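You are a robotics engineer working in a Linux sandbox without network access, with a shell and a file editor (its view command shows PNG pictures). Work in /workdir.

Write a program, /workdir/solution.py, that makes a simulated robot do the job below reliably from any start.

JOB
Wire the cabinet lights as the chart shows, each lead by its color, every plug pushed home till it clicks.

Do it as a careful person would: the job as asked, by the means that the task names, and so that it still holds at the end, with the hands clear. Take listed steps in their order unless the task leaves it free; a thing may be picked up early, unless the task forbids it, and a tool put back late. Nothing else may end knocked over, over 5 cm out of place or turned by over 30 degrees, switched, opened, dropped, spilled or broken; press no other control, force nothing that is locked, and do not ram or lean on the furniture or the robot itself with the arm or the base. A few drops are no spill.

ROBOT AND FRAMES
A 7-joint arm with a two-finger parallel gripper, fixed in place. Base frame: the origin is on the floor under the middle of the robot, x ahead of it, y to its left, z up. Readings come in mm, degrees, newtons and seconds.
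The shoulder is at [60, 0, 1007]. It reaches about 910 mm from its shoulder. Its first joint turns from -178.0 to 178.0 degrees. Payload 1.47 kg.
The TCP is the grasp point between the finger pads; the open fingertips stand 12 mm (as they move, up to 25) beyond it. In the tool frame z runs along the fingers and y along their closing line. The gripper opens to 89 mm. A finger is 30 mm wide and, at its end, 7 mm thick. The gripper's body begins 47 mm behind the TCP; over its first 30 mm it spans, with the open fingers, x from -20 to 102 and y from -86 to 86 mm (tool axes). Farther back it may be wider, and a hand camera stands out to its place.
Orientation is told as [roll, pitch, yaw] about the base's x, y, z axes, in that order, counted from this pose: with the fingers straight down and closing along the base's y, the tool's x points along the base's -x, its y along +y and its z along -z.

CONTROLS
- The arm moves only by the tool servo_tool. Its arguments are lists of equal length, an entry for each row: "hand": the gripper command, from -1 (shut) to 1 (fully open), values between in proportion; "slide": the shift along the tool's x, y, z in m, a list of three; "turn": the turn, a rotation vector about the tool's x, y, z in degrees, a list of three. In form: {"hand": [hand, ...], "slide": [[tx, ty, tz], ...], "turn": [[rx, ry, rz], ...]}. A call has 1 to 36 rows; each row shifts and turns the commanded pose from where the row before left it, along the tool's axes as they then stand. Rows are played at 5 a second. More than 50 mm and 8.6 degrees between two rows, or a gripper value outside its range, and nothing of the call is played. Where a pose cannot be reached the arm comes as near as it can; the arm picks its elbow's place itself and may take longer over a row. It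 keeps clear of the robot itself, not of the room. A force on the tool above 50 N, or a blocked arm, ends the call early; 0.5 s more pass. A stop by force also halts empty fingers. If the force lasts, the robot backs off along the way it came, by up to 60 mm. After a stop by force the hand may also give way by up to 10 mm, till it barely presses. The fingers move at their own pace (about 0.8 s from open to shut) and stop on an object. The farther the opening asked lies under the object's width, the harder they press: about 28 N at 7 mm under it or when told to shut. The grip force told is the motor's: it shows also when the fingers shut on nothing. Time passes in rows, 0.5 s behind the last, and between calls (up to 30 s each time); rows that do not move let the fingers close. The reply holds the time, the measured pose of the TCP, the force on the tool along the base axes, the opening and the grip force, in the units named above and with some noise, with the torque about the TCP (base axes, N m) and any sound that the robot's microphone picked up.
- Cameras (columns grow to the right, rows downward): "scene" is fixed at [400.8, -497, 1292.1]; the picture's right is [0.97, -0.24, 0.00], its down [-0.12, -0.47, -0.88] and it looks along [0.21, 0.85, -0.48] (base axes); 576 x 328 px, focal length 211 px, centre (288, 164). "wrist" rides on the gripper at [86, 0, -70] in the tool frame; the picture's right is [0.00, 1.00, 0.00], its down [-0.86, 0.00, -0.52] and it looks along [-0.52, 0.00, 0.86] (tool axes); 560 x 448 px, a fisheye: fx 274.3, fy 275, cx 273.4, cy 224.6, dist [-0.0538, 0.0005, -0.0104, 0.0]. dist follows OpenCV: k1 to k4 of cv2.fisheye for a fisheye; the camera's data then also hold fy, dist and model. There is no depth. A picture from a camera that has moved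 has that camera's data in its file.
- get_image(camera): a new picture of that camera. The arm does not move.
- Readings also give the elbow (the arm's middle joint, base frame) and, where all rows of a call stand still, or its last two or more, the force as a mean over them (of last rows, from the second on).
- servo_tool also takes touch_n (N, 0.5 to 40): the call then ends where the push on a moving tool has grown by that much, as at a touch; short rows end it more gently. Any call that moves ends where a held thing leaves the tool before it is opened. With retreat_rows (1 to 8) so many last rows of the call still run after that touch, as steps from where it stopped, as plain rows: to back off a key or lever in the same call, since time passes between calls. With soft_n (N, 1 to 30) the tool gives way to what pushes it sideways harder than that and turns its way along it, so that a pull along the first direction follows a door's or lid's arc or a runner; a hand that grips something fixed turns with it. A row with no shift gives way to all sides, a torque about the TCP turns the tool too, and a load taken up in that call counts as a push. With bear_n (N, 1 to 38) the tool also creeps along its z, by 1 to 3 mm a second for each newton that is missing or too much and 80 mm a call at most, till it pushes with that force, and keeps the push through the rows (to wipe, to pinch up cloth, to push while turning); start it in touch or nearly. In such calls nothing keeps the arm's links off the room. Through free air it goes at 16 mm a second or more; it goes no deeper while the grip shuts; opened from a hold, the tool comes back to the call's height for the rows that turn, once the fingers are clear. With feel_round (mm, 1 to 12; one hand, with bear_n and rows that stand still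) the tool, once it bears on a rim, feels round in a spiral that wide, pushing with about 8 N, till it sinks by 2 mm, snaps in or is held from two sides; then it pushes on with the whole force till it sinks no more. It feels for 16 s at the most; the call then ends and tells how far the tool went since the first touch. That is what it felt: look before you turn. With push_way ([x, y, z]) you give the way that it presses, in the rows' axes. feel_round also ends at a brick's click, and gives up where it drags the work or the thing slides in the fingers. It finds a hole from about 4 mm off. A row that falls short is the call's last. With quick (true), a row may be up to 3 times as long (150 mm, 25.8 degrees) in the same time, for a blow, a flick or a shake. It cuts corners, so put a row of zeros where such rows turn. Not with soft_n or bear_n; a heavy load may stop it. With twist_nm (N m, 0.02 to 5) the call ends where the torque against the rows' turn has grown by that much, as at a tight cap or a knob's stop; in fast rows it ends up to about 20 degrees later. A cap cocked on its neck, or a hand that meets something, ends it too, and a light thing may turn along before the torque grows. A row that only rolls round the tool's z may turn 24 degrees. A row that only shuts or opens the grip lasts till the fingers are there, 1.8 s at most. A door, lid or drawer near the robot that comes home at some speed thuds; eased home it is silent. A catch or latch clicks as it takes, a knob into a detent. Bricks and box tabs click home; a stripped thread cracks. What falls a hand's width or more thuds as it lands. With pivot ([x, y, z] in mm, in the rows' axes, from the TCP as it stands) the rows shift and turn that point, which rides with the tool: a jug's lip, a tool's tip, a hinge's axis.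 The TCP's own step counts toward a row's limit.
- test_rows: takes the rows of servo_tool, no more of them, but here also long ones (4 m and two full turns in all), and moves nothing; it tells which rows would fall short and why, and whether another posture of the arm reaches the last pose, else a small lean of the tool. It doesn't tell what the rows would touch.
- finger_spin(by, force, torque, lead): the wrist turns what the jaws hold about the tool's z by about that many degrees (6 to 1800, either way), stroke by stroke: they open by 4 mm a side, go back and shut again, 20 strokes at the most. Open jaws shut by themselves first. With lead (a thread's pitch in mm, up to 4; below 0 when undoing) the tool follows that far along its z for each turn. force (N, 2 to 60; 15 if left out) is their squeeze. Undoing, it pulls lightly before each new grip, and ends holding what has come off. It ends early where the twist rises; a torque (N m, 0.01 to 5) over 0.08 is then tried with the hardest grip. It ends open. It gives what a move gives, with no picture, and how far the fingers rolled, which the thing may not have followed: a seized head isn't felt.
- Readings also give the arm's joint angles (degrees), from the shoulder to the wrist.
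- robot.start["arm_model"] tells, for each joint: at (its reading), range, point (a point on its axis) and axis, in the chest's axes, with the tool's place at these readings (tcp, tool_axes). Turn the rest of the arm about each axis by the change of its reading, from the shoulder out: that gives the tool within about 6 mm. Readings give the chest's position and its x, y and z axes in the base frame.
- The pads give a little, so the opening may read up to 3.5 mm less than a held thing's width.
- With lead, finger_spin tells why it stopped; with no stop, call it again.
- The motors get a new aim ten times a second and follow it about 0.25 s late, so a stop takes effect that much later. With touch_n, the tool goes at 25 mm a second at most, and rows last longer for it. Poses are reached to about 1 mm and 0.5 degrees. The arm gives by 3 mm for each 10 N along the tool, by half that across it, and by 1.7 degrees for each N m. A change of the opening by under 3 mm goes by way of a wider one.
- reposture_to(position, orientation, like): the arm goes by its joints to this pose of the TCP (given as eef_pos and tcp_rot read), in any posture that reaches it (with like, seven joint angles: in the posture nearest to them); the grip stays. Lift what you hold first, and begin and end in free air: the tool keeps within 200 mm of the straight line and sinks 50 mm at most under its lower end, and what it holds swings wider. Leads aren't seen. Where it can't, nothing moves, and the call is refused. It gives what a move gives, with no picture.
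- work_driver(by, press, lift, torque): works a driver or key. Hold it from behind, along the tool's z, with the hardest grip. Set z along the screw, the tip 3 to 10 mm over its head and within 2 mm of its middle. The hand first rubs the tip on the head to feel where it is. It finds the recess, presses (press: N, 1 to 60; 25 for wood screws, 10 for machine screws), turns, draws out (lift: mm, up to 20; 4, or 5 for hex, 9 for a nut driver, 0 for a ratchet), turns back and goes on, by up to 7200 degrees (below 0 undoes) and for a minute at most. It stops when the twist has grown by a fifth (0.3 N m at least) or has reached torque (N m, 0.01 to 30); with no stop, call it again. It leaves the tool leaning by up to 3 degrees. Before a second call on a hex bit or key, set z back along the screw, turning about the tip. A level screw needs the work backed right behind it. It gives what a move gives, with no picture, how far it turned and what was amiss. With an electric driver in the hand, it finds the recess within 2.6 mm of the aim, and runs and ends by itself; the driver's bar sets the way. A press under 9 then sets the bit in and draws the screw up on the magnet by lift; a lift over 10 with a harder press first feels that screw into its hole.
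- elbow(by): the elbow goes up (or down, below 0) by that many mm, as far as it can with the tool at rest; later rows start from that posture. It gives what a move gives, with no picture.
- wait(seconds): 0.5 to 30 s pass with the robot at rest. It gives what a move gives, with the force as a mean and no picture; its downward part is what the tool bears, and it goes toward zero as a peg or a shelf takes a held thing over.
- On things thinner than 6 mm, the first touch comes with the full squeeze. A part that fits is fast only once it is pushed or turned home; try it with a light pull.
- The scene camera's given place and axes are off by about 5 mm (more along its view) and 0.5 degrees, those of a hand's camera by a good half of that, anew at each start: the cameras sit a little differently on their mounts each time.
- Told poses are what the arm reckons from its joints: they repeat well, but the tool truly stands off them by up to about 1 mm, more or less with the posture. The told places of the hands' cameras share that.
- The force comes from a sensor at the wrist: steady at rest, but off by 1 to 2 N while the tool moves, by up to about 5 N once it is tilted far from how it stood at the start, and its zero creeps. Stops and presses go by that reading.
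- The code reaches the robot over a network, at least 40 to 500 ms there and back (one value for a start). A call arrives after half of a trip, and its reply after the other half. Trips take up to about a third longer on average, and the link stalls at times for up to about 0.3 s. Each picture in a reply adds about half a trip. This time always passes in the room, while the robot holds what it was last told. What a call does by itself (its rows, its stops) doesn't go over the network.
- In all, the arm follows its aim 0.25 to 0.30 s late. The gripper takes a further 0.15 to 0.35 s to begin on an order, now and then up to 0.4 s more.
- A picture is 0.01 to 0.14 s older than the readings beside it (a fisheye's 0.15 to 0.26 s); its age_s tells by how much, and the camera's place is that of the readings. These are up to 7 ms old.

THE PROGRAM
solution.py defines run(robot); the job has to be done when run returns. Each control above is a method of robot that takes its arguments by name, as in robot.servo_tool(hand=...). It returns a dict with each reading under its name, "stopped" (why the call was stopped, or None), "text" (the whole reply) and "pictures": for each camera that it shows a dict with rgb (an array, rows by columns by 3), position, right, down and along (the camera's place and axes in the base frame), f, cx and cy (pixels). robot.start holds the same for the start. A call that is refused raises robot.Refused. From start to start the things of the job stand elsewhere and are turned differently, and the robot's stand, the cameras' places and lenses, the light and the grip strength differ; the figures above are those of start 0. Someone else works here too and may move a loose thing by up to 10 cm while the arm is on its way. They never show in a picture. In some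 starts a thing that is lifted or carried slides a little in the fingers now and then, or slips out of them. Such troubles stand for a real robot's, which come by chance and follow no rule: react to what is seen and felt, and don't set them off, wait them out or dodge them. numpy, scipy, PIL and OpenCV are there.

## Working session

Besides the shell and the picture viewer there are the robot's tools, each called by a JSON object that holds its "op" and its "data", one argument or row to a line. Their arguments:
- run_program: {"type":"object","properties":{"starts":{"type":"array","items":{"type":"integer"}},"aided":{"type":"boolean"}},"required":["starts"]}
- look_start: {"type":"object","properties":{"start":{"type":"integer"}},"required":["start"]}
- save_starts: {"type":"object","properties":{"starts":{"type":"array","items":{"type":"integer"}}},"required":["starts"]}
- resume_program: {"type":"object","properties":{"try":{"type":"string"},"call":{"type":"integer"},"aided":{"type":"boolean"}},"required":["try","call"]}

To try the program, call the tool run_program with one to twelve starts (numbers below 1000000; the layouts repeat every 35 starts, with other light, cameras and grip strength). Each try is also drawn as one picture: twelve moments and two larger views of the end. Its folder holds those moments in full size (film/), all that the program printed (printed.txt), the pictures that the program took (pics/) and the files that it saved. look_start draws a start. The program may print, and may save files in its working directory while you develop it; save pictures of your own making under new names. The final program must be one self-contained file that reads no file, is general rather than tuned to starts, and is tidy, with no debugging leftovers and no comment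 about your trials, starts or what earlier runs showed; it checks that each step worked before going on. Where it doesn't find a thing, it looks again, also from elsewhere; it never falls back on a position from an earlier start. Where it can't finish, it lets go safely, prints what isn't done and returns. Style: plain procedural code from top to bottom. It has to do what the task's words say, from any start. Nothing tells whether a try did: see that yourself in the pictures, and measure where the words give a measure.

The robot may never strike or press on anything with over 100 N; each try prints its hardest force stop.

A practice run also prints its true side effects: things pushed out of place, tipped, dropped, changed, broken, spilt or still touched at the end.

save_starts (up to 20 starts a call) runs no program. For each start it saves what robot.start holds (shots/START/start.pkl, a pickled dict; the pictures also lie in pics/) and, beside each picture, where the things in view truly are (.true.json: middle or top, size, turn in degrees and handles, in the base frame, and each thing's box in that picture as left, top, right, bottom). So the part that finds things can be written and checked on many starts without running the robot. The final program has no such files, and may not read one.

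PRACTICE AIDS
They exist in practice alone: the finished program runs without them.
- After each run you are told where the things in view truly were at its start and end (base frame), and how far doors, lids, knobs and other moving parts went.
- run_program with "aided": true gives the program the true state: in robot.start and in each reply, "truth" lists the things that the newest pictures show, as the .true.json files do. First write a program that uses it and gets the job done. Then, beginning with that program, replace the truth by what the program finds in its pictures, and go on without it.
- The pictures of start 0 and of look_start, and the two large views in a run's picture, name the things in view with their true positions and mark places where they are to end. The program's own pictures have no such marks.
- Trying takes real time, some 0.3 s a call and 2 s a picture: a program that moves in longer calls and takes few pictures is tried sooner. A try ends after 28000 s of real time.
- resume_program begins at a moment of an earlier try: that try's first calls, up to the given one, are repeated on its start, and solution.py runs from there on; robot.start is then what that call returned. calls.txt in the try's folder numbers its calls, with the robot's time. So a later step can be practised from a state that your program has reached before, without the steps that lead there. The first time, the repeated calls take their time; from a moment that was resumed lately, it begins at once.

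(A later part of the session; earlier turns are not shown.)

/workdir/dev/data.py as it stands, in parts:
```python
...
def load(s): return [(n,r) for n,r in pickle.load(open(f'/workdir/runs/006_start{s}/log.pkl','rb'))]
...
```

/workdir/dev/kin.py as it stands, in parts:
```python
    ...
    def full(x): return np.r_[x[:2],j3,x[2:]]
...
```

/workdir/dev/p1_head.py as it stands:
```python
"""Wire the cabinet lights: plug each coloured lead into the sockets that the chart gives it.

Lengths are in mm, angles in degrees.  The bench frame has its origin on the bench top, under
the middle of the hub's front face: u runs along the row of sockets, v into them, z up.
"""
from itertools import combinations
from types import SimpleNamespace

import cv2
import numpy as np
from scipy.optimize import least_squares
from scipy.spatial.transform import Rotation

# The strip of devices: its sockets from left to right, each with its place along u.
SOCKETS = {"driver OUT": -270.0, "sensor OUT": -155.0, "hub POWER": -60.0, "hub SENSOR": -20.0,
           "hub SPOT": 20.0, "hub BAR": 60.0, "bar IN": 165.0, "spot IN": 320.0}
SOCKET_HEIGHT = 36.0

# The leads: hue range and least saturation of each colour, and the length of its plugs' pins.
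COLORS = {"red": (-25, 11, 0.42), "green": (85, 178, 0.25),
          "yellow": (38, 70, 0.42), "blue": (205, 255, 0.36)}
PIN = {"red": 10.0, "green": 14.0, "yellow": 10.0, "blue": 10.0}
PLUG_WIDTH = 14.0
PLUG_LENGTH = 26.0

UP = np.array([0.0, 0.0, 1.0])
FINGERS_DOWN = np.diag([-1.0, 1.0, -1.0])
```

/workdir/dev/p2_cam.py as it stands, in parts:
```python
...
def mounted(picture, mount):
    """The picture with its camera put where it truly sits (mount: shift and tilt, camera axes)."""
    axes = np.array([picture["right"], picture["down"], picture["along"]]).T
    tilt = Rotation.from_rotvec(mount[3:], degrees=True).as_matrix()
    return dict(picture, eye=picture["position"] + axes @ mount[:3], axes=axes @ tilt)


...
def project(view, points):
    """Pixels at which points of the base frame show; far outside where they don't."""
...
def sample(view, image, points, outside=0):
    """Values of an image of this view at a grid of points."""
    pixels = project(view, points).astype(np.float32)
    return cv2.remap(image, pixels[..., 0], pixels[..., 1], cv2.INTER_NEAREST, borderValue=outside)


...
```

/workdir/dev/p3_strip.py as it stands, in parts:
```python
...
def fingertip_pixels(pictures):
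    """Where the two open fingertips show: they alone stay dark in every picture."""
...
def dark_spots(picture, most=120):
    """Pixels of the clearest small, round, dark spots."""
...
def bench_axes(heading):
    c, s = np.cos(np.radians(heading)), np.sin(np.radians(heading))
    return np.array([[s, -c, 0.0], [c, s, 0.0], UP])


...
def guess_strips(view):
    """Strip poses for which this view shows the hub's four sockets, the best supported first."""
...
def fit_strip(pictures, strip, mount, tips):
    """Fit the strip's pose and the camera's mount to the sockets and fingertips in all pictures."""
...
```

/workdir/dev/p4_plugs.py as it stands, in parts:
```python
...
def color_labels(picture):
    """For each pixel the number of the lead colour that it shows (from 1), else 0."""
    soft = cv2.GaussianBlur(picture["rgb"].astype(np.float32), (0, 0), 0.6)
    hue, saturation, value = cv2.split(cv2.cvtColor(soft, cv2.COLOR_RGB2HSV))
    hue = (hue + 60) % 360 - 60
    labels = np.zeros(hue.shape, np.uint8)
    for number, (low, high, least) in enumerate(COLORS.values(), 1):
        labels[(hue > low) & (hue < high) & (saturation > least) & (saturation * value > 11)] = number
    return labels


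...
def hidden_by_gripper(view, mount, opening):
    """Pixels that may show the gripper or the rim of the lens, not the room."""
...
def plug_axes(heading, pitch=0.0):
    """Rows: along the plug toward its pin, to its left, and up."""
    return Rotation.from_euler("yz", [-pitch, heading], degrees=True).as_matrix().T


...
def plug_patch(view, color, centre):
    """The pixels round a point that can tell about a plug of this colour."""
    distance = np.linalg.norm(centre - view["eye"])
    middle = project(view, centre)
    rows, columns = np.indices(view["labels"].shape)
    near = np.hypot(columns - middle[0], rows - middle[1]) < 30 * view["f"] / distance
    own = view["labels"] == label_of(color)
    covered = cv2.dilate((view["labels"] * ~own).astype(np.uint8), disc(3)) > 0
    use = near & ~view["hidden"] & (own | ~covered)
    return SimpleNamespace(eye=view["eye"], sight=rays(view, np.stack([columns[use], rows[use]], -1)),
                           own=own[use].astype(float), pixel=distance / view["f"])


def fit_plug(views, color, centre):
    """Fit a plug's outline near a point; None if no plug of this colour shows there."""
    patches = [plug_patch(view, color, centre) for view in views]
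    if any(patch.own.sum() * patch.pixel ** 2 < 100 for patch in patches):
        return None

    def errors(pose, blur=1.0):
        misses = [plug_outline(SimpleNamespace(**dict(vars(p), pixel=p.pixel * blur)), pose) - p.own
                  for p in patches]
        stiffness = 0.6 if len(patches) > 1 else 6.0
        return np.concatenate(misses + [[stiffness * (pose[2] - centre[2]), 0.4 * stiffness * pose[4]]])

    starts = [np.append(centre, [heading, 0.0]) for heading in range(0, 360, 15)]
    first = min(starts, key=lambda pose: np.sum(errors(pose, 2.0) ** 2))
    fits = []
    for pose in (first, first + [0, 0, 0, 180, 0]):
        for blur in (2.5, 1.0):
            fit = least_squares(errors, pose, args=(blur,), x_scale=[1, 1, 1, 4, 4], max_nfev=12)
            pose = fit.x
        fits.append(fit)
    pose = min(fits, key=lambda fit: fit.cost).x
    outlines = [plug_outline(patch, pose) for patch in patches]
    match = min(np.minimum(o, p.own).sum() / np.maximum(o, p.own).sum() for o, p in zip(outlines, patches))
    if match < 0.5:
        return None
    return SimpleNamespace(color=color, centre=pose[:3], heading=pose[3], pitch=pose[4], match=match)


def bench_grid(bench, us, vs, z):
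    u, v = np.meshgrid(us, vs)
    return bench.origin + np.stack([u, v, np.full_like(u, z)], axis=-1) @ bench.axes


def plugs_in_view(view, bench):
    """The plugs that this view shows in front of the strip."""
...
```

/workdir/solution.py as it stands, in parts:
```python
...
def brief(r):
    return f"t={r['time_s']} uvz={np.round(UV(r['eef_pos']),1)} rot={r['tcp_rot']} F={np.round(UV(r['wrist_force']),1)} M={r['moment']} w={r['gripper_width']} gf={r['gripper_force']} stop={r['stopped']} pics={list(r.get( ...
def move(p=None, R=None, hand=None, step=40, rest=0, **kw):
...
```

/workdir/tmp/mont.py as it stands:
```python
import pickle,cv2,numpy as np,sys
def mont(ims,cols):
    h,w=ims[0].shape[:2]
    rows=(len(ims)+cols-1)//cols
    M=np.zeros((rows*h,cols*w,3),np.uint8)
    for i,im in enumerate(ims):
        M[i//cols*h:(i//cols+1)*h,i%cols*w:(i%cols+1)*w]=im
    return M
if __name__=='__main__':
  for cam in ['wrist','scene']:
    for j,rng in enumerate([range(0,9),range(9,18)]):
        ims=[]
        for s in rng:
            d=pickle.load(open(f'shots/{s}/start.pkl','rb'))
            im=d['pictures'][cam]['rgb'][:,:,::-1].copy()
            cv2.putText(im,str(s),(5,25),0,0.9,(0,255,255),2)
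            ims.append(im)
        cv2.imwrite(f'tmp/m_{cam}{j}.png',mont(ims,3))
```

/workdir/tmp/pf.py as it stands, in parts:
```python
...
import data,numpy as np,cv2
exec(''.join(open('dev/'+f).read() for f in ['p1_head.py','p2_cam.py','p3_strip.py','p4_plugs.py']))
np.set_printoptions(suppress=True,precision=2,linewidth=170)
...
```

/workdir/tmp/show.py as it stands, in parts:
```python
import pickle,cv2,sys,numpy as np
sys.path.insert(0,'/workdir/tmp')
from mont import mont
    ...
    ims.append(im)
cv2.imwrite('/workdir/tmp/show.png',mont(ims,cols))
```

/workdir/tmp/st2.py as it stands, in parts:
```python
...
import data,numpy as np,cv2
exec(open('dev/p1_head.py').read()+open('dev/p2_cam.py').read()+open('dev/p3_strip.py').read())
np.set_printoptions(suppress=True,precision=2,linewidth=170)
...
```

```bash
cd /workdir && python3 - <<'E'
import re
h=open('dev/p1_head.py').read()
h=h.replace('''UP = np.array''','''# The hand, in tool axes: the camera's told place, and the rear edges of the fully open fingertips.
CAMERA_IN_TOOL = {"position": np.array([86.2, 0.0, -70.3]), "right": [0.0, 1.0, 0.0],
                  "down": [-0.8561, 0.0, -0.5168], "along": [-0.5168, 0.0, 0.8561]}
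FINGERTIPS = np.array([[14.55, -48.85, 10.9], [14.55, 48.85, 10.9]])
FULL_OPENING = 89.0
FINGER_REACH = 25.2
FINGER_HALF_WIDTH = 15.0
SHOULDER = np.array([60.0, 0.0, 1007.0])

UP = np.array''')
open('dev/p1_head.py','w').write(h)
p=open('dev/p4_plugs.py').read()
p=p.replace('''    labels = np.zeros(hue.shape, np.uint8)
''','''    labels = np.zeros(hue.shape, np.uint8)
    wood = (hue > 10) & (hue < 40) & (saturation > 0.17)
''').replace('''= number
    return labels''','''= number
    return labels, wood''').replace('''it shows (from 1), else 0."""''','''it shows (from 1, else 0), and if it is wood."""''')
p=p.replace('''own=own[use].astype(float), pixel''','''own=own[use].astype(float), wood=view["wood"][use], pixel''')
p=p.replace('''    if any(patch.own.sum() * patch.pixel ** 2 < 100 for patch in patches):''','''    if any(p.own.sum() * p.pixel ** 2 < 100 or p.wood.mean() < 0.15 for p in patches):''')
open('dev/p4_plugs.py','w').write(p)
E
cat > dev/p5_arm.py <<'E'
# ---------------------------------------------------------------- moving the arm

def wrap(angle):
    return (angle + 180) % 360 - 180


def tool_axes(heading, lean=0.0):
    """Fingers down with the camera behind them as seen along heading, the tips leaning forward."""
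    return Rotation.from_euler("yz", [-lean, heading], degrees=True).as_matrix() @ FINGERS_DOWN


def measured_pose(reply):
    turn = Rotation.from_euler("xyz", reply["tcp_rot"], degrees=True).as_matrix()
    return np.array(reply["eef_pos"], float), turn @ FINGERS_DOWN


def rows_through(position, axes, poses, step):
    """Slides and turns that lead from a pose through the given ones, in straight lines."""
    slides, turns = [], []
    for goal, goal_axes in poses:
        turn = Rotation.from_matrix(axes.T @ goal_axes).as_rotvec(degrees=True)
        count = int(max(1, np.ceil(np.linalg.norm(goal - position) / step), np.ceil(np.linalg.norm(turn) / 8)))
        for k in range(count):
            now = axes @ Rotation.from_rotvec(turn * k / count, degrees=True).as_matrix()
            slides.append((now.T @ (goal - position) / count / 1000).tolist())
            turns.append((turn / count).tolist())
        position, axes = goal, goal_axes
    return slides, turns


def take_reply(arm, reply):
    arm.reply = reply
    arm.clicks += "click" in str(reply.get("heard", ""))


def move(arm, *poses, step=45.0, opening=None, rest=0, **options):
    """Go through poses (position, axes), then stand for rest rows; False if stopped on the way."""
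    if opening is not None:
        arm.hand = 2 * opening / FULL_OPENING - 1
    slides, turns = rows_through(arm.position, arm.axes, poses, step)
    slides, turns = slides + [[0, 0, 0]] * rest, turns + [[0, 0, 0]] * rest
    for first in range(0, len(slides), 36):
        part = slice(first, first + 36)
        take_reply(arm, arm.robot.servo_tool(hand=[arm.hand] * len(slides[part]), slide=slides[part],
                                             turn=turns[part], **options))
        if arm.reply["stopped"]:
            arm.position, arm.axes = measured_pose(arm.reply)
            return False
    if poses:
        arm.position, arm.axes = poses[-1]
    return True


def trust_readings(arm):
    """In free air the tool stands where it is told to; drop any offset that a push left behind."""
    position, axes = measured_pose(arm.reply)
    if np.linalg.norm(position - arm.position) > 1.5:
        arm.position = position
    if np.degrees(Rotation.from_matrix(axes.T @ arm.axes).magnitude()) > 0.8:
        arm.axes = axes


def bearing(position):
    return np.degrees(np.arctan2(position[1] - SHOULDER[1], position[0] - SHOULDER[0]))


def wrist_side(arm):
    """The last joint can't pass its stop, which it meets where the hand heads straight outward.

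    On side +1 the hand can head to the right of that, on side -1 to the left of it.
    """
    return 1 if arm.reply["joint angles"][6] < 0 else -1


def wrist_margin(position, heading, side):
    """How far the hand's heading lies on the good side of the stop; the elbow makes up a little."""
    return side * wrap(bearing(position) - heading)


def outward_pose(arm, position, lean=0.0):
    return position, tool_axes(bearing(position) - 12 * wrist_side(arm), lean)


def change_wrist_side(arm, bench):
    """Wind the last joint round to the other side of its stop, with an empty hand, in free air."""
    side = -wrist_side(arm)
    heading = bearing(arm.position)
    position = SHOULDER + 440 * plug_axes(heading)[0]
    position[2] = bench.origin[2] + 190
    move(arm, outward_pose(arm, position))
    like = [heading, 5, 0, 105, 0, 60, -side * 160]
    take_reply(arm, arm.robot.reposture_to(position=position.tolist(), like=like,
                                           orientation=[0, 0, heading - 20 * side]))
    arm.position, arm.axes = measured_pose(arm.reply)


def look(arm):
    """A wrist picture, with the camera's true pose and the lead colours that it shows."""
    view = mounted(arm.robot.get_image(camera="wrist")["pictures"]["wrist"], arm.mount)
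    view["labels"], view["wood"] = color_labels(view)
    view["hidden"] = hidden_by_gripper(view, arm.mount, arm.reply["gripper_width"])
    return view


E
cat > dev/p6_main.py <<'E'
def on_bench(bench, u, v, z):
    return bench.origin + np.array([u, v, z]) @ bench.axes


def in_bench(bench, point):
    return bench.axes @ (point - bench.origin)


def find_bench(arm):
    pictures = []
    for direction in (50, 25, 75, 0, 100, -25, -50, 125):
        position = SHOULDER + 470 * plug_axes(direction)[0] - 100 * UP
        move(arm, outward_pose(arm, position, 18), opening=FULL_OPENING, rest=2)
        pictures.append(look(arm))
        pictures[-1]["spots"] = dark_spots(pictures[-1])
        if len(pictures) < 3:
            continue
        for strip in [s for p in pictures for s in guess_strips(p)[:2]]:
            strip, mount, seen = fit_strip(pictures, strip, arm.mount, fingertip_pixels(pictures))
            if len(set(seen)) >= 6:
                bench = SimpleNamespace(origin=strip[:3], heading=strip[3], axes=bench_axes(strip[3]))
                for u in (-200, 0, 220):
                    move(arm, outward_pose(arm, on_bench(bench, u, -85, 90), 12), rest=2)
                    pictures.append(look(arm))
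                    pictures[-1]["spots"] = dark_spots(pictures[-1])
                strip, arm.mount, seen = fit_strip(pictures, strip, mount, fingertip_pixels(pictures))
                note("strip", uv(strip[:3]), strip[3], arm.mount, np.bincount(seen))  #DBG
                return SimpleNamespace(origin=strip[:3], heading=strip[3], axes=bench_axes(strip[3]))
    return None


def survey(arm, bench):
    found = []
    us = (-220, 40, 300)
    for u in us if in_bench(bench, arm.position)[0] < 40 else us[::-1]:
        move(arm, outward_pose(arm, on_bench(bench, u, -130, 190)), opening=FULL_OPENING, rest=2)
        view = look(arm)
        keep("survey", view)  #DBG
        for plug in plugs_in_view(view, bench):
            plug.quality = plug.match - np.linalg.norm(plug.centre - view["eye"]) / 2000
            found.append(plug)
    plugs = []
    for plug in sorted(found, key=lambda p: -p.quality):
        mates = [p for p in plugs if p.color == plug.color]
        if len(mates) < 2 and all(np.linalg.norm(p.centre - plug.centre) > 15 for p in mates):
            plugs.append(plug)
    note("survey", [(p.color, in_bench(bench, p.centre)[:2].round().tolist(), round(wrap(p.heading - bench.heading))) for p in plugs])  #DBG
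    return plugs


def grip_offset(lean, tip_height):
    """From the TCP to the middle of a plug lying on the bench: ahead and up."""
    c, s = np.cos(np.radians(lean)), np.sin(np.radians(lean))
    ahead = FINGER_REACH * s + FINGER_HALF_WIDTH * c + 3.5 - PLUG_LENGTH / 2
    return ahead, PLUG_WIDTH / 2 - tip_height - FINGER_REACH * c - FINGER_HALF_WIDTH * s


def holding_pose(centre, heading, grip):
    return centre - grip.ahead * plug_axes(heading)[0] - grip.up * UP, tool_axes(heading, grip.lean)


def raised(pose, height):
    return pose[0] + height * UP, pose[1]


def pick(arm, bench, plug, lean):
    ahead, up = grip_offset(lean, 4.5 if lean < 6 else 1.5)
    grip = SimpleNamespace(lean=lean, ahead=ahead, up=up, color=plug.color)
    above = plug.centre + 30 * plug_axes(plug.heading)[0] + 100 * UP
    move(arm, (above, tool_axes(plug.heading)), opening=30, rest=2)
    first = look(arm)
    plug = fit_plug([first], plug.color, plug.centre)
    if plug is None:
        return None
    move(arm, raised(holding_pose(plug.centre, plug.heading, grip), 42), rest=2)
    second = look(arm)
    keep("top", first); keep("hover", second)  #DBG
    plug = fit_plug([first, second], plug.color, plug.centre)
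    if plug is None:
        return None
    note("plug", plug.color, in_bench(bench, plug.centre), wrap(plug.heading - bench.heading), plug.pitch, plug.match)  #DBG
    centre = np.append(plug.centre[:2], bench.origin[2] + PLUG_WIDTH / 2)
    pose = holding_pose(centre, plug.heading, grip)
    move(arm, raised(pose, 20), pose, step=5, touch_n=4)
    move(arm, opening=0, rest=3)
    move(arm, raised(pose, 40), step=15, rest=1)
    keep("held", look(arm))  #DBG
    return grip


def insert(arm, bench, grip, u):
    def pose(gap, height=0.0):
        centre = on_bench(bench, u, -gap - PIN[grip.color] - PLUG_LENGTH / 2, SOCKET_HEIGHT + height)
        return holding_pose(centre, bench.heading, grip)

    move(arm, pose(40, 12), step=30)
    move(arm, pose(12), pose(4), step=10, rest=1)
    keep("before", look(arm))  #DBG
    move(arm, rest=3, bear_n=30, feel_round=5, push_way=(arm.axes.T @ bench.axes[1]).tolist())
    note("depth", in_bench(bench, measured_pose(arm.reply)[0]) - in_bench(bench, pose(0)[0]))  #DBG
    keep("in", look(arm))  #DBG
    arm.position, arm.axes = measured_pose(arm.reply)
    move(arm, opening=24, rest=3)
    arm.position, arm.axes = measured_pose(arm.reply)
    move(arm, (arm.position - 4 * bench.axes[1], arm.axes), (arm.position - 4 * bench.axes[1] + 50 * UP, arm.axes), step=15)
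    trust_readings(arm)


def run(robot):
    robot = recorded(robot)  #DBG
    position, axes = measured_pose(robot.start)
    arm = SimpleNamespace(robot=robot, reply=robot.start, position=position, axes=axes, hand=1.0,
                          mount=np.zeros(6), clicks=0)
    bench = find_bench(arm)
    set_bench(bench)  #DBG
    wiring = {"yellow": [60, 165], "blue": [20, 320], "red": [-270, -60], "green": [-155, -20]}
    for color, us in wiring.items():
        done = None
        for _ in range(2):
            plugs = [p for p in survey(arm, bench) if p.color == color]
            if done is not None:
                plugs = [p for p in plugs if np.linalg.norm(in_bench(bench, p.centre)[:2] - [done, 0]) > 45]
                jobs = [(p, u) for p in plugs for u in us if u != done]
            else:
                jobs = list(zip(sorted(plugs, key=lambda p: in_bench(bench, p.centre)[0]), us))
                jobs.sort(key=lambda j: -abs(in_bench(bench, j[0].centre)[0] - np.mean(us)))
                jobs = jobs[::-1]
            if not jobs:
                break
            plug, done = jobs[0]
            margins = {side: min(wrist_margin(plug.centre, plug.heading, side),
                                 wrist_margin(on_bench(bench, done, -20, 0), bench.heading, side)) for side in (1, -1)}
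            note("job", color, done, margins)  #DBG
            if margins[wrist_side(arm)] < -10 and margins[-wrist_side(arm)] > margins[wrist_side(arm)]:
                change_wrist_side(arm, bench)
            grip = pick(arm, bench, plug, 15 if done > 300 else 3)
            if grip:
                insert(arm, bench, grip, done)
    survey(arm, bench)
E
cat > dev/dbg.py <<'E'


import pickle as _pk, atexit as _ae
np.set_printoptions(suppress=True, precision=1, linewidth=200)
_D = SimpleNamespace(log=open("log.txt", "w"), bench=None, n=0, calls=0, truth=None)
def note(*a):
    print(f"[{_D.calls}]", *[round(float(x), 2) if isinstance(x, (float, np.floating)) else x for x in a], file=_D.log, flush=True)
def uv(p):
    return np.array([(p[0] - p[1]) / 2 ** .5, (p[0] + p[1]) / 2 ** .5, p[2]])
def set_bench(b):
    _D.bench = b
def keep(name, view):
    _D.n += 1
    v = {k: x for k, x in view.items() if k not in ("labels", "wood", "hidden", "rgb")}
    v["png"] = cv2.imencode(".png", view["rgb"])[1]
    with open("views.pkl", "ab") as f:
        _pk.dump(dict(name=name, view=v, bench=_D.bench and vars(_D.bench), truth=_D.truth, call=_D.calls, last=_D.last), f)
def recorded(robot):
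    def wrapper(name):
        def call(**kw):
            r = getattr(robot, name)(**kw)
            _D.calls += 1
            if "truth" in r: _D.truth = r["truth"]
            if "eef_pos" in r:
                _D.last = {k: x for k, x in r.items() if k not in ("pictures", "truth")}
                p = np.array(r["eef_pos"]); f = np.array(r["wrist_force"])
                if _D.bench: p = _D.bench.axes @ (p - _D.bench.origin); f = _D.bench.axes @ f
                extra = {k: x for k, x in r.items() if k not in ("text", "time_s", "eef_pos", "tcp_rot", "wrist_force", "moment", "gripper_width", "gripper_force", "joint angles", "elbow", "chest position", "chest axes", "truth", "pictures", "mean force") and "joints allow" not in k and x}
                opts = {k: x for k, x in kw.items() if k not in ("hand", "slide", "turn", "push_way", "like", "position", "orientation")}
                j = r["joint angles"]
                note("  .", name[:5], len(kw.get("hand", [])), opts or "", f"t={r['time_s']}", p, r["tcp_rot"], "F", f, "w", r["gripper_width"], r["gripper_force"], "j", round(j[2]), round(j[6]), extra or "")
            return r
        return call
    return SimpleNamespace(start=robot.start, Refused=robot.Refused, **{n: wrapper(n) for n in ("servo_tool", "get_image", "reposture_to", "test_rows", "wait", "elbow")})
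E
cat > build.sh <<'E'
#!/bin/bash
# build.sh [final] [main file]
cd /workdir
M=${2:-dev/p6_main.py}
if [ "$1" = final ]; then cat dev/p[1-5]_*.py $M | grep -v '#DBG' > solution.py
else cat dev/p[1-5]_*.py $M dev/dbg.py > solution.py; fi
python3 -m py_compile solution.py && wc -l solution.py
E
chmod +x build.sh; ./build.sh
cat > dev/viz.py <<'E'
import sys,pickle,cv2,numpy as np
from types import SimpleNamespace
sys.path.insert(0,'/workdir/tmp')
from mont import mont
exec(''.join(open('/workdir/dev/'+f).read() for f in ['p1_head.py','p2_cam.py','p3_strip.py','p4_plugs.py']))
def views(run):
    out=[]
    with open(run+'/views.pkl','rb') as f:
        while True:
            try: d=pickle.load(f)
            except EOFError: return out
            d['view']['rgb']=cv2.imdecode(d['view']['png'],1); d['bench']=d['bench'] and SimpleNamespace(**d['bench']); out.append(d)
def mosaic(ds,cell=1.6):
    g=bench_grid(ds[0]['bench'],np.arange(-400,520,cell),np.arange(40,-330,-cell),6.0)
    best=np.full(g.shape[:2],1e9);im=np.zeros(g.shape,'u1')
    for d in ds:
        v=d['view'];hid=hidden_by_gripper(v,np.zeros(6),d['last']['gripper_width'])
        px=project(v,g).astype('f4')
        c=cv2.remap(v['rgb'],px[...,0],px[...,1],cv2.INTER_LINEAR)
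        dist=np.linalg.norm(g-v['eye'],axis=2)+1000.*sample(v,hid.astype('u1'),g,1)
        m=dist<best;best[m]=dist[m];im[m]=c[m]
    im=im[:,:,::-1].copy();cv2.putText(im,str(ds[0]['call']),(3,im.shape[0]-5),0,.6,(0,255,255),2);return im
def surveys(run):
    V=views(run);G=[];cur=[]
    for d in V+[dict(name='')]:
        if d['name']=='survey' and not (cur and d['call']-cur[-1]['call']>4): cur.append(d)
        else:
            if cur: G.append(cur)
            cur=[d] if d['name']=='survey' else []
    return G
if __name__=='__main__':
    mode=sys.argv[1]
    if mode=='s':
        G=surveys(sys.argv[2])
        if len(sys.argv)>3: G=[G[int(i)] for i in sys.argv[3].split(',')]
        cv2.imwrite('/workdir/tmp/show.png',mont([mosaic(g) for g in G],3))
    if mode=='e':
        ims=[]
        for r in sys.argv[2:]:
            im=mosaic(surveys(r)[-1]);cv2.putText(im,r.split('start')[-1],(480,225),0,.7,(0,255,255),2);ims.append(im)
        cv2.imwrite('/workdir/tmp/show.png',mont(ims,3))
    if mode=='v':
        names=sys.argv[3].split(',');lo,hi=[int(x) for x in sys.argv[4].split(',')];x0,y0,x1,y1=[int(x) for x in sys.argv[5].split(',')];sc=float(sys.argv[6])
        ims=[]
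        for d in views(sys.argv[2]):
            if (d['name'] in names or names==['all']) and lo<=d['call']<=hi:
                im=cv2.resize(d['view']['rgb'][y0:y1,x0:x1,::-1],None,fx=sc,fy=sc,interpolation=cv2.INTER_CUBIC);cv2.putText(im,f"{d['call']} {d['name']}",(3,15),0,.5,(0,255,255),1);ims.append(im)
        cv2.imwrite('/workdir/tmp/show.png',mont(ims,min(len(ims),max(1,1700//ims[0].shape[1]))))
E
```

```text
567 solution.py
```

{"op": "run_program", "data": {
  "starts": [0],
  "aided": true
}}

```text
start 0: the program ran to its end; ended at 310 s after 177 calls; force stops 1, the hardest at 53 N; side effects: none; picture: runs/007_start0/film.png
truly, at the start (base frame, mm): red lead middle [200.0, 539.0, 743.0]; red plug middle [193.0, 662.0, 747.0], turned -29.0 degrees; red plug middle [308.0, 597.0, 747.0], turned -29.0 degrees; green lead middle [382.0, 306.0, 743.0]; green plug middle [425.0, 423.0, 747.0], turned -52.0 degrees; green plug middle [506.0, 319.0, 747.0], turned -52.0 degrees; yellow lead middle [432.0, 254.0, 744.0]; yellow plug middle [451.0, 376.0, 747.0], turned -42.0 degrees; yellow plug middle [549.0, 287.0, 747.0], turned -42.0 degrees; blue lead middle [520.0, 137.0, 743.0]; blue plug middle [577.0, 246.0, 747.0], turned -60.0 degrees; blue plug middle [643.0, 131.0, 747.0], turned -60.0 degrees
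truly, at the end (base frame, mm): green lead middle [355.0, 421.0, 751.0]; green plug middle [494.0, 345.0, 747.0], turned -92.0 degrees; yellow lead middle [499.0, 306.0, 756.0]; yellow plug middle [538.0, 411.0, 775.0], turned -45.0 degrees; yellow plug middle [612.0, 338.0, 776.0], turned -48.0 degrees; blue lead middle [420.0, 445.0, 776.0]; blue plug middle [507.0, 295.0, 749.0], turned -14.0 degrees; leg tube middle [810.0, 11.0, 791.0], turned -45.0 degrees; leg tube middle [873.0, 74.0, 791.0], turned -45.0 degrees; leg socket middle [739.0, -60.0, 758.0], turned -45.0 degrees; holder block middle [873.0, 11.0, 752.0], turned -45.0 degrees; leg tube middle [873.0, -53.0, 791.0], turned -45.0 degrees; leg tube middle [937.0, 11.0, 791.0], turned -45.0 degrees; leg socket middle [806.0, -127.0, 758.0], turned -45.0 degrees; wiring chart middle [704.0, 596.0, 873.0], turned -46.0 degrees
```

```bash
cd /workdir && ls && cat build.sh && wc -l dev/*.py && cat dev/p1_head.py dev/p2_cam.py dev/p5_arm.py dev/p6_main.py dev/dbg.py
```

```text
__pycache__
build.sh
dev
pics
runs
shots
solution.py
start0
tmp
#!/bin/bash
# build.sh [final] [main file]
cd /workdir
M=${2:-dev/p6_main.py}
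if [ "$1" = final ]; then cat dev/p[1-5]_*.py $M | grep -v '#DBG' > solution.py
else cat dev/p[1-5]_*.py $M dev/dbg.py > solution.py; fi
python3 -m py_compile solution.py && wc -l solution.py
   26 dev/cam.py
    4 dev/data.py
   34 dev/dbg.py
   18 dev/e1.py
   41 dev/e2.py
   16 dev/e3.py
   27 dev/kin.py
   41 dev/lib0.py
   38 dev/p1_head.py
   42 dev/p2_cam.py
   94 dev/p3_strip.py
  116 dev/p4_plugs.py
  104 dev/p5_arm.py
  139 dev/p6_main.py
   48 dev/viz.py
  788 total
"""Wire the cabinet lights: plug each coloured lead into the sockets that the chart gives it.

Lengths are in mm, angles in degrees.  The bench frame has its origin on the bench top, under
the middle of the hub's front face: u runs along the row of sockets, v into them, z up.
"""
from itertools import combinations
from types import SimpleNamespace

import cv2
import numpy as np
from scipy.optimize import least_squares
from scipy.spatial.transform import Rotation

# The strip of devices: its sockets from left to right, each with its place along u.
SOCKETS = {"driver OUT": -270.0, "sensor OUT": -155.0, "hub POWER": -60.0, "hub SENSOR": -20.0,
           "hub SPOT": 20.0, "hub BAR": 60.0, "bar IN": 165.0, "spot IN": 320.0}
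SOCKET_HEIGHT = 36.0

# The leads: hue range and least saturation of each colour, and the length of its plugs' pins.
COLORS = {"red": (-25, 11, 0.42), "green": (85, 178, 0.25),
          "yellow": (38, 70, 0.42), "blue": (205, 255, 0.36)}
PIN = {"red": 10.0, "green": 14.0, "yellow": 10.0, "blue": 10.0}
PLUG_WIDTH = 14.0
PLUG_LENGTH = 26.0

# The hand, in tool axes: the camera's told place, and the rear edges of the fully open fingertips.
CAMERA_IN_TOOL = {"position": np.array([86.2, 0.0, -70.3]), "right": [0.0, 1.0, 0.0],
                  "down": [-0.8561, 0.0, -0.5168], "along": [-0.5168, 0.0, 0.8561]}
FINGERTIPS = np.array([[14.55, -48.85, 10.9], [14.55, 48.85, 10.9]])
FULL_OPENING = 89.0
FINGER_REACH = 25.2
FINGER_HALF_WIDTH = 15.0
SHOULDER = np.array([60.0, 0.0, 1007.0])

UP = np.array([0.0, 0.0, 1.0])
FINGERS_DOWN = np.diag([-1.0, 1.0, -1.0])


# ---------------------------------------------------------------- the wrist camera

def mounted(picture, mount):
    """The picture with its camera put where it truly sits (mount: shift and tilt, camera axes)."""
    axes = np.array([picture["right"], picture["down"], picture["along"]]).T
    tilt = Rotation.from_rotvec(mount[3:], degrees=True).as_matrix()
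    return dict(picture, eye=picture["position"] + axes @ mount[:3], axes=axes @ tilt)


def lens_stretch(view, angle):
    return 1 + sum(k * angle ** (2 * i + 2) for i, k in enumerate(view["dist"]))


def project(view, points):
    """Pixels at which points of the base frame show; far outside where they don't."""
    local = (points - view["eye"]) @ view["axes"]
    radius = np.maximum(np.hypot(local[..., 0], local[..., 1]), 1e-9)
    angle = np.arctan2(radius, local[..., 2])
    scale = np.where(angle < 1.25, angle * lens_stretch(view, angle), 9.0) / radius
    return local[..., :2] * scale[..., None] * [view["f"], view["fy"]] + [view["cx"], view["cy"]]


def rays(view, pixels):
    """Unit lines of sight through pixels, in the base frame."""
    flat = (np.asarray(pixels, float) - [view["cx"], view["cy"]]) / [view["f"], view["fy"]]
    radius = np.maximum(np.linalg.norm(flat, axis=-1, keepdims=True), 1e-9)
    angle = radius
    for _ in range(6):
        angle = radius / lens_stretch(view, angle)
    return np.concatenate([flat / radius * np.sin(angle), np.cos(angle)], -1) @ view["axes"].T


def sample(view, image, points, outside=0):
    """Values of an image of this view at a grid of points."""
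    pixels = project(view, points).astype(np.float32)
    return cv2.remap(image, pixels[..., 0], pixels[..., 1], cv2.INTER_NEAREST, borderValue=outside)


def disc(diameter):
    return cv2.getStructuringElement(cv2.MORPH_ELLIPSE, (diameter, diameter))


# ---------------------------------------------------------------- moving the arm

def wrap(angle):
    return (angle + 180) % 360 - 180


def tool_axes(heading, lean=0.0):
    """Fingers down with the camera behind them as seen along heading, the tips leaning forward."""
    return Rotation.from_euler("yz", [-lean, heading], degrees=True).as_matrix() @ FINGERS_DOWN


def measured_pose(reply):
    turn = Rotation.from_euler("xyz", reply["tcp_rot"], degrees=True).as_matrix()
    return np.array(reply["eef_pos"], float), turn @ FINGERS_DOWN


def rows_through(position, axes, poses, step):
    """Slides and turns that lead from a pose through the given ones, in straight lines."""
    slides, turns = [], []
    for goal, goal_axes in poses:
        turn = Rotation.from_matrix(axes.T @ goal_axes).as_rotvec(degrees=True)
        count = int(max(1, np.ceil(np.linalg.norm(goal - position) / step), np.ceil(np.linalg.norm(turn) / 8)))
        for k in range(count):
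            now = axes @ Rotation.from_rotvec(turn * k / count, degrees=True).as_matrix()
            slides.append((now.T @ (goal - position) / count / 1000).tolist())
            turns.append((turn / count).tolist())
        position, axes = goal, goal_axes
    return slides, turns


def take_reply(arm, reply):
    arm.reply = reply
    arm.clicks += "click" in str(reply.get("heard", ""))


def move(arm, *poses, step=45.0, opening=None, rest=0, **options):
    """Go through poses (position, axes), then stand for rest rows; False if stopped on the way."""
    if opening is not None:
        arm.hand = 2 * opening / FULL_OPENING - 1
    slides, turns = rows_through(arm.position, arm.axes, poses, step)
    slides, turns = slides + [[0, 0, 0]] * rest, turns + [[0, 0, 0]] * rest
    for first in range(0, len(slides), 36):
        part = slice(first, first + 36)
        take_reply(arm, arm.robot.servo_tool(hand=[arm.hand] * len(slides[part]), slide=slides[part],
                                             turn=turns[part], **options))
        if arm.reply["stopped"]:
            arm.position, arm.axes = measured_pose(arm.reply)
            return False
    if poses:
        arm.position, arm.axes = poses[-1]
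    return True


def trust_readings(arm):
    """In free air the tool stands where it is told to; drop any offset that a push left behind."""
    position, axes = measured_pose(arm.reply)
    if np.linalg.norm(position - arm.position) > 1.5:
        arm.position = position
    if np.degrees(Rotation.from_matrix(axes.T @ arm.axes).magnitude()) > 0.8:
        arm.axes = axes


def bearing(position):
    return np.degrees(np.arctan2(position[1] - SHOULDER[1], position[0] - SHOULDER[0]))


def wrist_side(arm):
    """The last joint can't pass its stop, which it meets where the hand heads straight outward.

    On side +1 the hand can head to the right of that, on side -1 to the left of it.
    """
    return 1 if arm.reply["joint angles"][6] < 0 else -1


def wrist_margin(position, heading, side):
    """How far the hand's heading lies on the good side of the stop; the elbow makes up a little."""
    return side * wrap(bearing(position) - heading)


def outward_pose(arm, position, lean=0.0):
    return position, tool_axes(bearing(position) - 12 * wrist_side(arm), lean)


def change_wrist_side(arm, bench):
    """Wind the last joint round to the other side of its stop, with an empty hand, in free air."""
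    side = -wrist_side(arm)
    heading = bearing(arm.position)
    position = SHOULDER + 440 * plug_axes(heading)[0]
    position[2] = bench.origin[2] + 190
    move(arm, outward_pose(arm, position))
    like = [heading, 5, 0, 105, 0, 60, -side * 160]
    take_reply(arm, arm.robot.reposture_to(position=position.tolist(), like=like,
                                           orientation=[0, 0, heading - 20 * side]))
    arm.position, arm.axes = measured_pose(arm.reply)


def look(arm):
    """A wrist picture, with the camera's true pose and the lead colours that it shows."""
    view = mounted(arm.robot.get_image(camera="wrist")["pictures"]["wrist"], arm.mount)
    view["labels"], view["wood"] = color_labels(view)
    view["hidden"] = hidden_by_gripper(view, arm.mount, arm.reply["gripper_width"])
    return view


def on_bench(bench, u, v, z):
    return bench.origin + np.array([u, v, z]) @ bench.axes


def in_bench(bench, point):
    return bench.axes @ (point - bench.origin)


def find_bench(arm):
    pictures = []
    for direction in (50, 25, 75, 0, 100, -25, -50, 125):
        position = SHOULDER + 470 * plug_axes(direction)[0] - 100 * UP
        move(arm, outward_pose(arm, position, 18), opening=FULL_OPENING, rest=2)
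        pictures.append(look(arm))
        pictures[-1]["spots"] = dark_spots(pictures[-1])
        if len(pictures) < 3:
            continue
        for strip in [s for p in pictures for s in guess_strips(p)[:2]]:
            strip, mount, seen = fit_strip(pictures, strip, arm.mount, fingertip_pixels(pictures))
            if len(set(seen)) >= 6:
                bench = SimpleNamespace(origin=strip[:3], heading=strip[3], axes=bench_axes(strip[3]))
                for u in (-200, 0, 220):
                    move(arm, outward_pose(arm, on_bench(bench, u, -85, 90), 12), rest=2)
                    pictures.append(look(arm))
                    pictures[-1]["spots"] = dark_spots(pictures[-1])
                strip, arm.mount, seen = fit_strip(pictures, strip, mount, fingertip_pixels(pictures))
                note("strip", uv(strip[:3]), strip[3], arm.mount, np.bincount(seen))  #DBG
                return SimpleNamespace(origin=strip[:3], heading=strip[3], axes=bench_axes(strip[3]))
    return None


def survey(arm, bench):
    found = []
    us = (-220, 40, 300)
    for u in us if in_bench(bench, arm.position)[0] < 40 else us[::-1]:
        move(arm, outward_pose(arm, on_bench(bench, u, -130, 190)), opening=FULL_OPENING, rest=2)
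        view = look(arm)
        keep("survey", view)  #DBG
        for plug in plugs_in_view(view, bench):
            plug.quality = plug.match - np.linalg.norm(plug.centre - view["eye"]) / 2000
            found.append(plug)
    plugs = []
    for plug in sorted(found, key=lambda p: -p.quality):
        mates = [p for p in plugs if p.color == plug.color]
        if len(mates) < 2 and all(np.linalg.norm(p.centre - plug.centre) > 15 for p in mates):
            plugs.append(plug)
    note("survey", [(p.color, in_bench(bench, p.centre)[:2].round().tolist(), round(wrap(p.heading - bench.heading))) for p in plugs])  #DBG
    return plugs


def grip_offset(lean, tip_height):
    """From the TCP to the middle of a plug lying on the bench: ahead and up."""
    c, s = np.cos(np.radians(lean)), np.sin(np.radians(lean))
    ahead = FINGER_REACH * s + FINGER_HALF_WIDTH * c + 3.5 - PLUG_LENGTH / 2
    return ahead, PLUG_WIDTH / 2 - tip_height - FINGER_REACH * c - FINGER_HALF_WIDTH * s


def holding_pose(centre, heading, grip):
    return centre - grip.ahead * plug_axes(heading)[0] - grip.up * UP, tool_axes(heading, grip.lean)


def raised(pose, height):
    return pose[0] + height * UP, pose[1]


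def pick(arm, bench, plug, lean):
    ahead, up = grip_offset(lean, 4.5 if lean < 6 else 1.5)
    grip = SimpleNamespace(lean=lean, ahead=ahead, up=up, color=plug.color)
    above = plug.centre + 30 * plug_axes(plug.heading)[0] + 100 * UP
    move(arm, (above, tool_axes(plug.heading)), opening=30, rest=2)
    first = look(arm)
    plug = fit_plug([first], plug.color, plug.centre)
    if plug is None:
        return None
    move(arm, raised(holding_pose(plug.centre, plug.heading, grip), 42), rest=2)
    second = look(arm)
    keep("top", first); keep("hover", second)  #DBG
    plug = fit_plug([first, second], plug.color, plug.centre)
    if plug is None:
        return None
    note("plug", plug.color, in_bench(bench, plug.centre), wrap(plug.heading - bench.heading), plug.pitch, plug.match)  #DBG
    centre = np.append(plug.centre[:2], bench.origin[2] + PLUG_WIDTH / 2)
    pose = holding_pose(centre, plug.heading, grip)
    move(arm, raised(pose, 20), pose, step=5, touch_n=4)
    move(arm, opening=0, rest=3)
    move(arm, raised(pose, 40), step=15, rest=1)
    keep("held", look(arm))  #DBG
    return grip


def insert(arm, bench, grip, u):
    def pose(gap, height=0.0):
        centre = on_bench(bench, u, -gap - PIN[grip.color] - PLUG_LENGTH / 2, SOCKET_HEIGHT + height)
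        return holding_pose(centre, bench.heading, grip)

    move(arm, pose(40, 12), step=30)
    move(arm, pose(12), pose(4), step=10, rest=1)
    keep("before", look(arm))  #DBG
    move(arm, rest=3, bear_n=30, feel_round=5, push_way=(arm.axes.T @ bench.axes[1]).tolist())
    note("depth", in_bench(bench, measured_pose(arm.reply)[0]) - in_bench(bench, pose(0)[0]))  #DBG
    keep("in", look(arm))  #DBG
    arm.position, arm.axes = measured_pose(arm.reply)
    move(arm, opening=24, rest=3)
    arm.position, arm.axes = measured_pose(arm.reply)
    move(arm, (arm.position - 4 * bench.axes[1], arm.axes), (arm.position - 4 * bench.axes[1] + 50 * UP, arm.axes), step=15)
    trust_readings(arm)


def run(robot):
    robot = recorded(robot)  #DBG
    position, axes = measured_pose(robot.start)
    arm = SimpleNamespace(robot=robot, reply=robot.start, position=position, axes=axes, hand=1.0,
                          mount=np.zeros(6), clicks=0)
    bench = find_bench(arm)
    set_bench(bench)  #DBG
    wiring = {"yellow": [60, 165], "blue": [20, 320], "red": [-270, -60], "green": [-155, -20]}
    for color, us in wiring.items():
        done = None
        for _ in range(2):
            plugs = [p for p in survey(arm, bench) if p.color == color]
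            if done is not None:
                plugs = [p for p in plugs if np.linalg.norm(in_bench(bench, p.centre)[:2] - [done, 0]) > 45]
                jobs = [(p, u) for p in plugs for u in us if u != done]
            else:
                jobs = list(zip(sorted(plugs, key=lambda p: in_bench(bench, p.centre)[0]), us))
                jobs.sort(key=lambda j: -abs(in_bench(bench, j[0].centre)[0] - np.mean(us)))
                jobs = jobs[::-1]
            if not jobs:
                break
            plug, done = jobs[0]
            margins = {side: min(wrist_margin(plug.centre, plug.heading, side),
                                 wrist_margin(on_bench(bench, done, -20, 0), bench.heading, side)) for side in (1, -1)}
            note("job", color, done, margins)  #DBG
            if margins[wrist_side(arm)] < -10 and margins[-wrist_side(arm)] > margins[wrist_side(arm)]:
                change_wrist_side(arm, bench)
            grip = pick(arm, bench, plug, 15 if done > 300 else 3)
            if grip:
                insert(arm, bench, grip, done)
    survey(arm, bench)


import pickle as _pk, atexit as _ae
np.set_printoptions(suppress=True, precision=1, linewidth=200)
_D = SimpleNamespace(log=open("log.txt", "w"), bench=None, n=0, calls=0, truth=None)
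def note(*a):
    print(f"[{_D.calls}]", *[round(float(x), 2) if isinstance(x, (float, np.floating)) else x for x in a], file=_D.log, flush=True)
def uv(p):
    return np.array([(p[0] - p[1]) / 2 ** .5, (p[0] + p[1]) / 2 ** .5, p[2]])
def set_bench(b):
    _D.bench = b
def keep(name, view):
    _D.n += 1
    v = {k: x for k, x in view.items() if k not in ("labels", "wood", "hidden", "rgb")}
    v["png"] = cv2.imencode(".png", view["rgb"])[1]
    with open("views.pkl", "ab") as f:
        _pk.dump(dict(name=name, view=v, bench=_D.bench and vars(_D.bench), truth=_D.truth, call=_D.calls, last=_D.last), f)
def recorded(robot):
    def wrapper(name):
        def call(**kw):
            r = getattr(robot, name)(**kw)
            _D.calls += 1
            if "truth" in r: _D.truth = r["truth"]
            if "eef_pos" in r:
                _D.last = {k: x for k, x in r.items() if k not in ("pictures", "truth")}
                p = np.array(r["eef_pos"]); f = np.array(r["wrist_force"])
                if _D.bench: p = _D.bench.axes @ (p - _D.bench.origin); f = _D.bench.axes @ f
                extra = {k: x for k, x in r.items() if k not in ("text", "time_s", "eef_pos", "tcp_rot", "wrist_force", "moment", "gripper_width", "gripper_force", "joint angles", "elbow", "chest position", "chest axes", "truth", "pictures", "mean force") and "joints allow" not in k and x}
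                opts = {k: x for k, x in kw.items() if k not in ("hand", "slide", "turn", "push_way", "like", "position", "orientation")}
                j = r["joint angles"]
                note("  .", name[:5], len(kw.get("hand", [])), opts or "", f"t={r['time_s']}", p, r["tcp_rot"], "F", f, "w", r["gripper_width"], r["gripper_force"], "j", round(j[2]), round(j[6]), extra or "")
            return r
        return call
    return SimpleNamespace(start=robot.start, Refused=robot.Refused, **{n: wrapper(n) for n in ("servo_tool", "get_image", "reposture_to", "test_rows", "wait", "elbow")})
```

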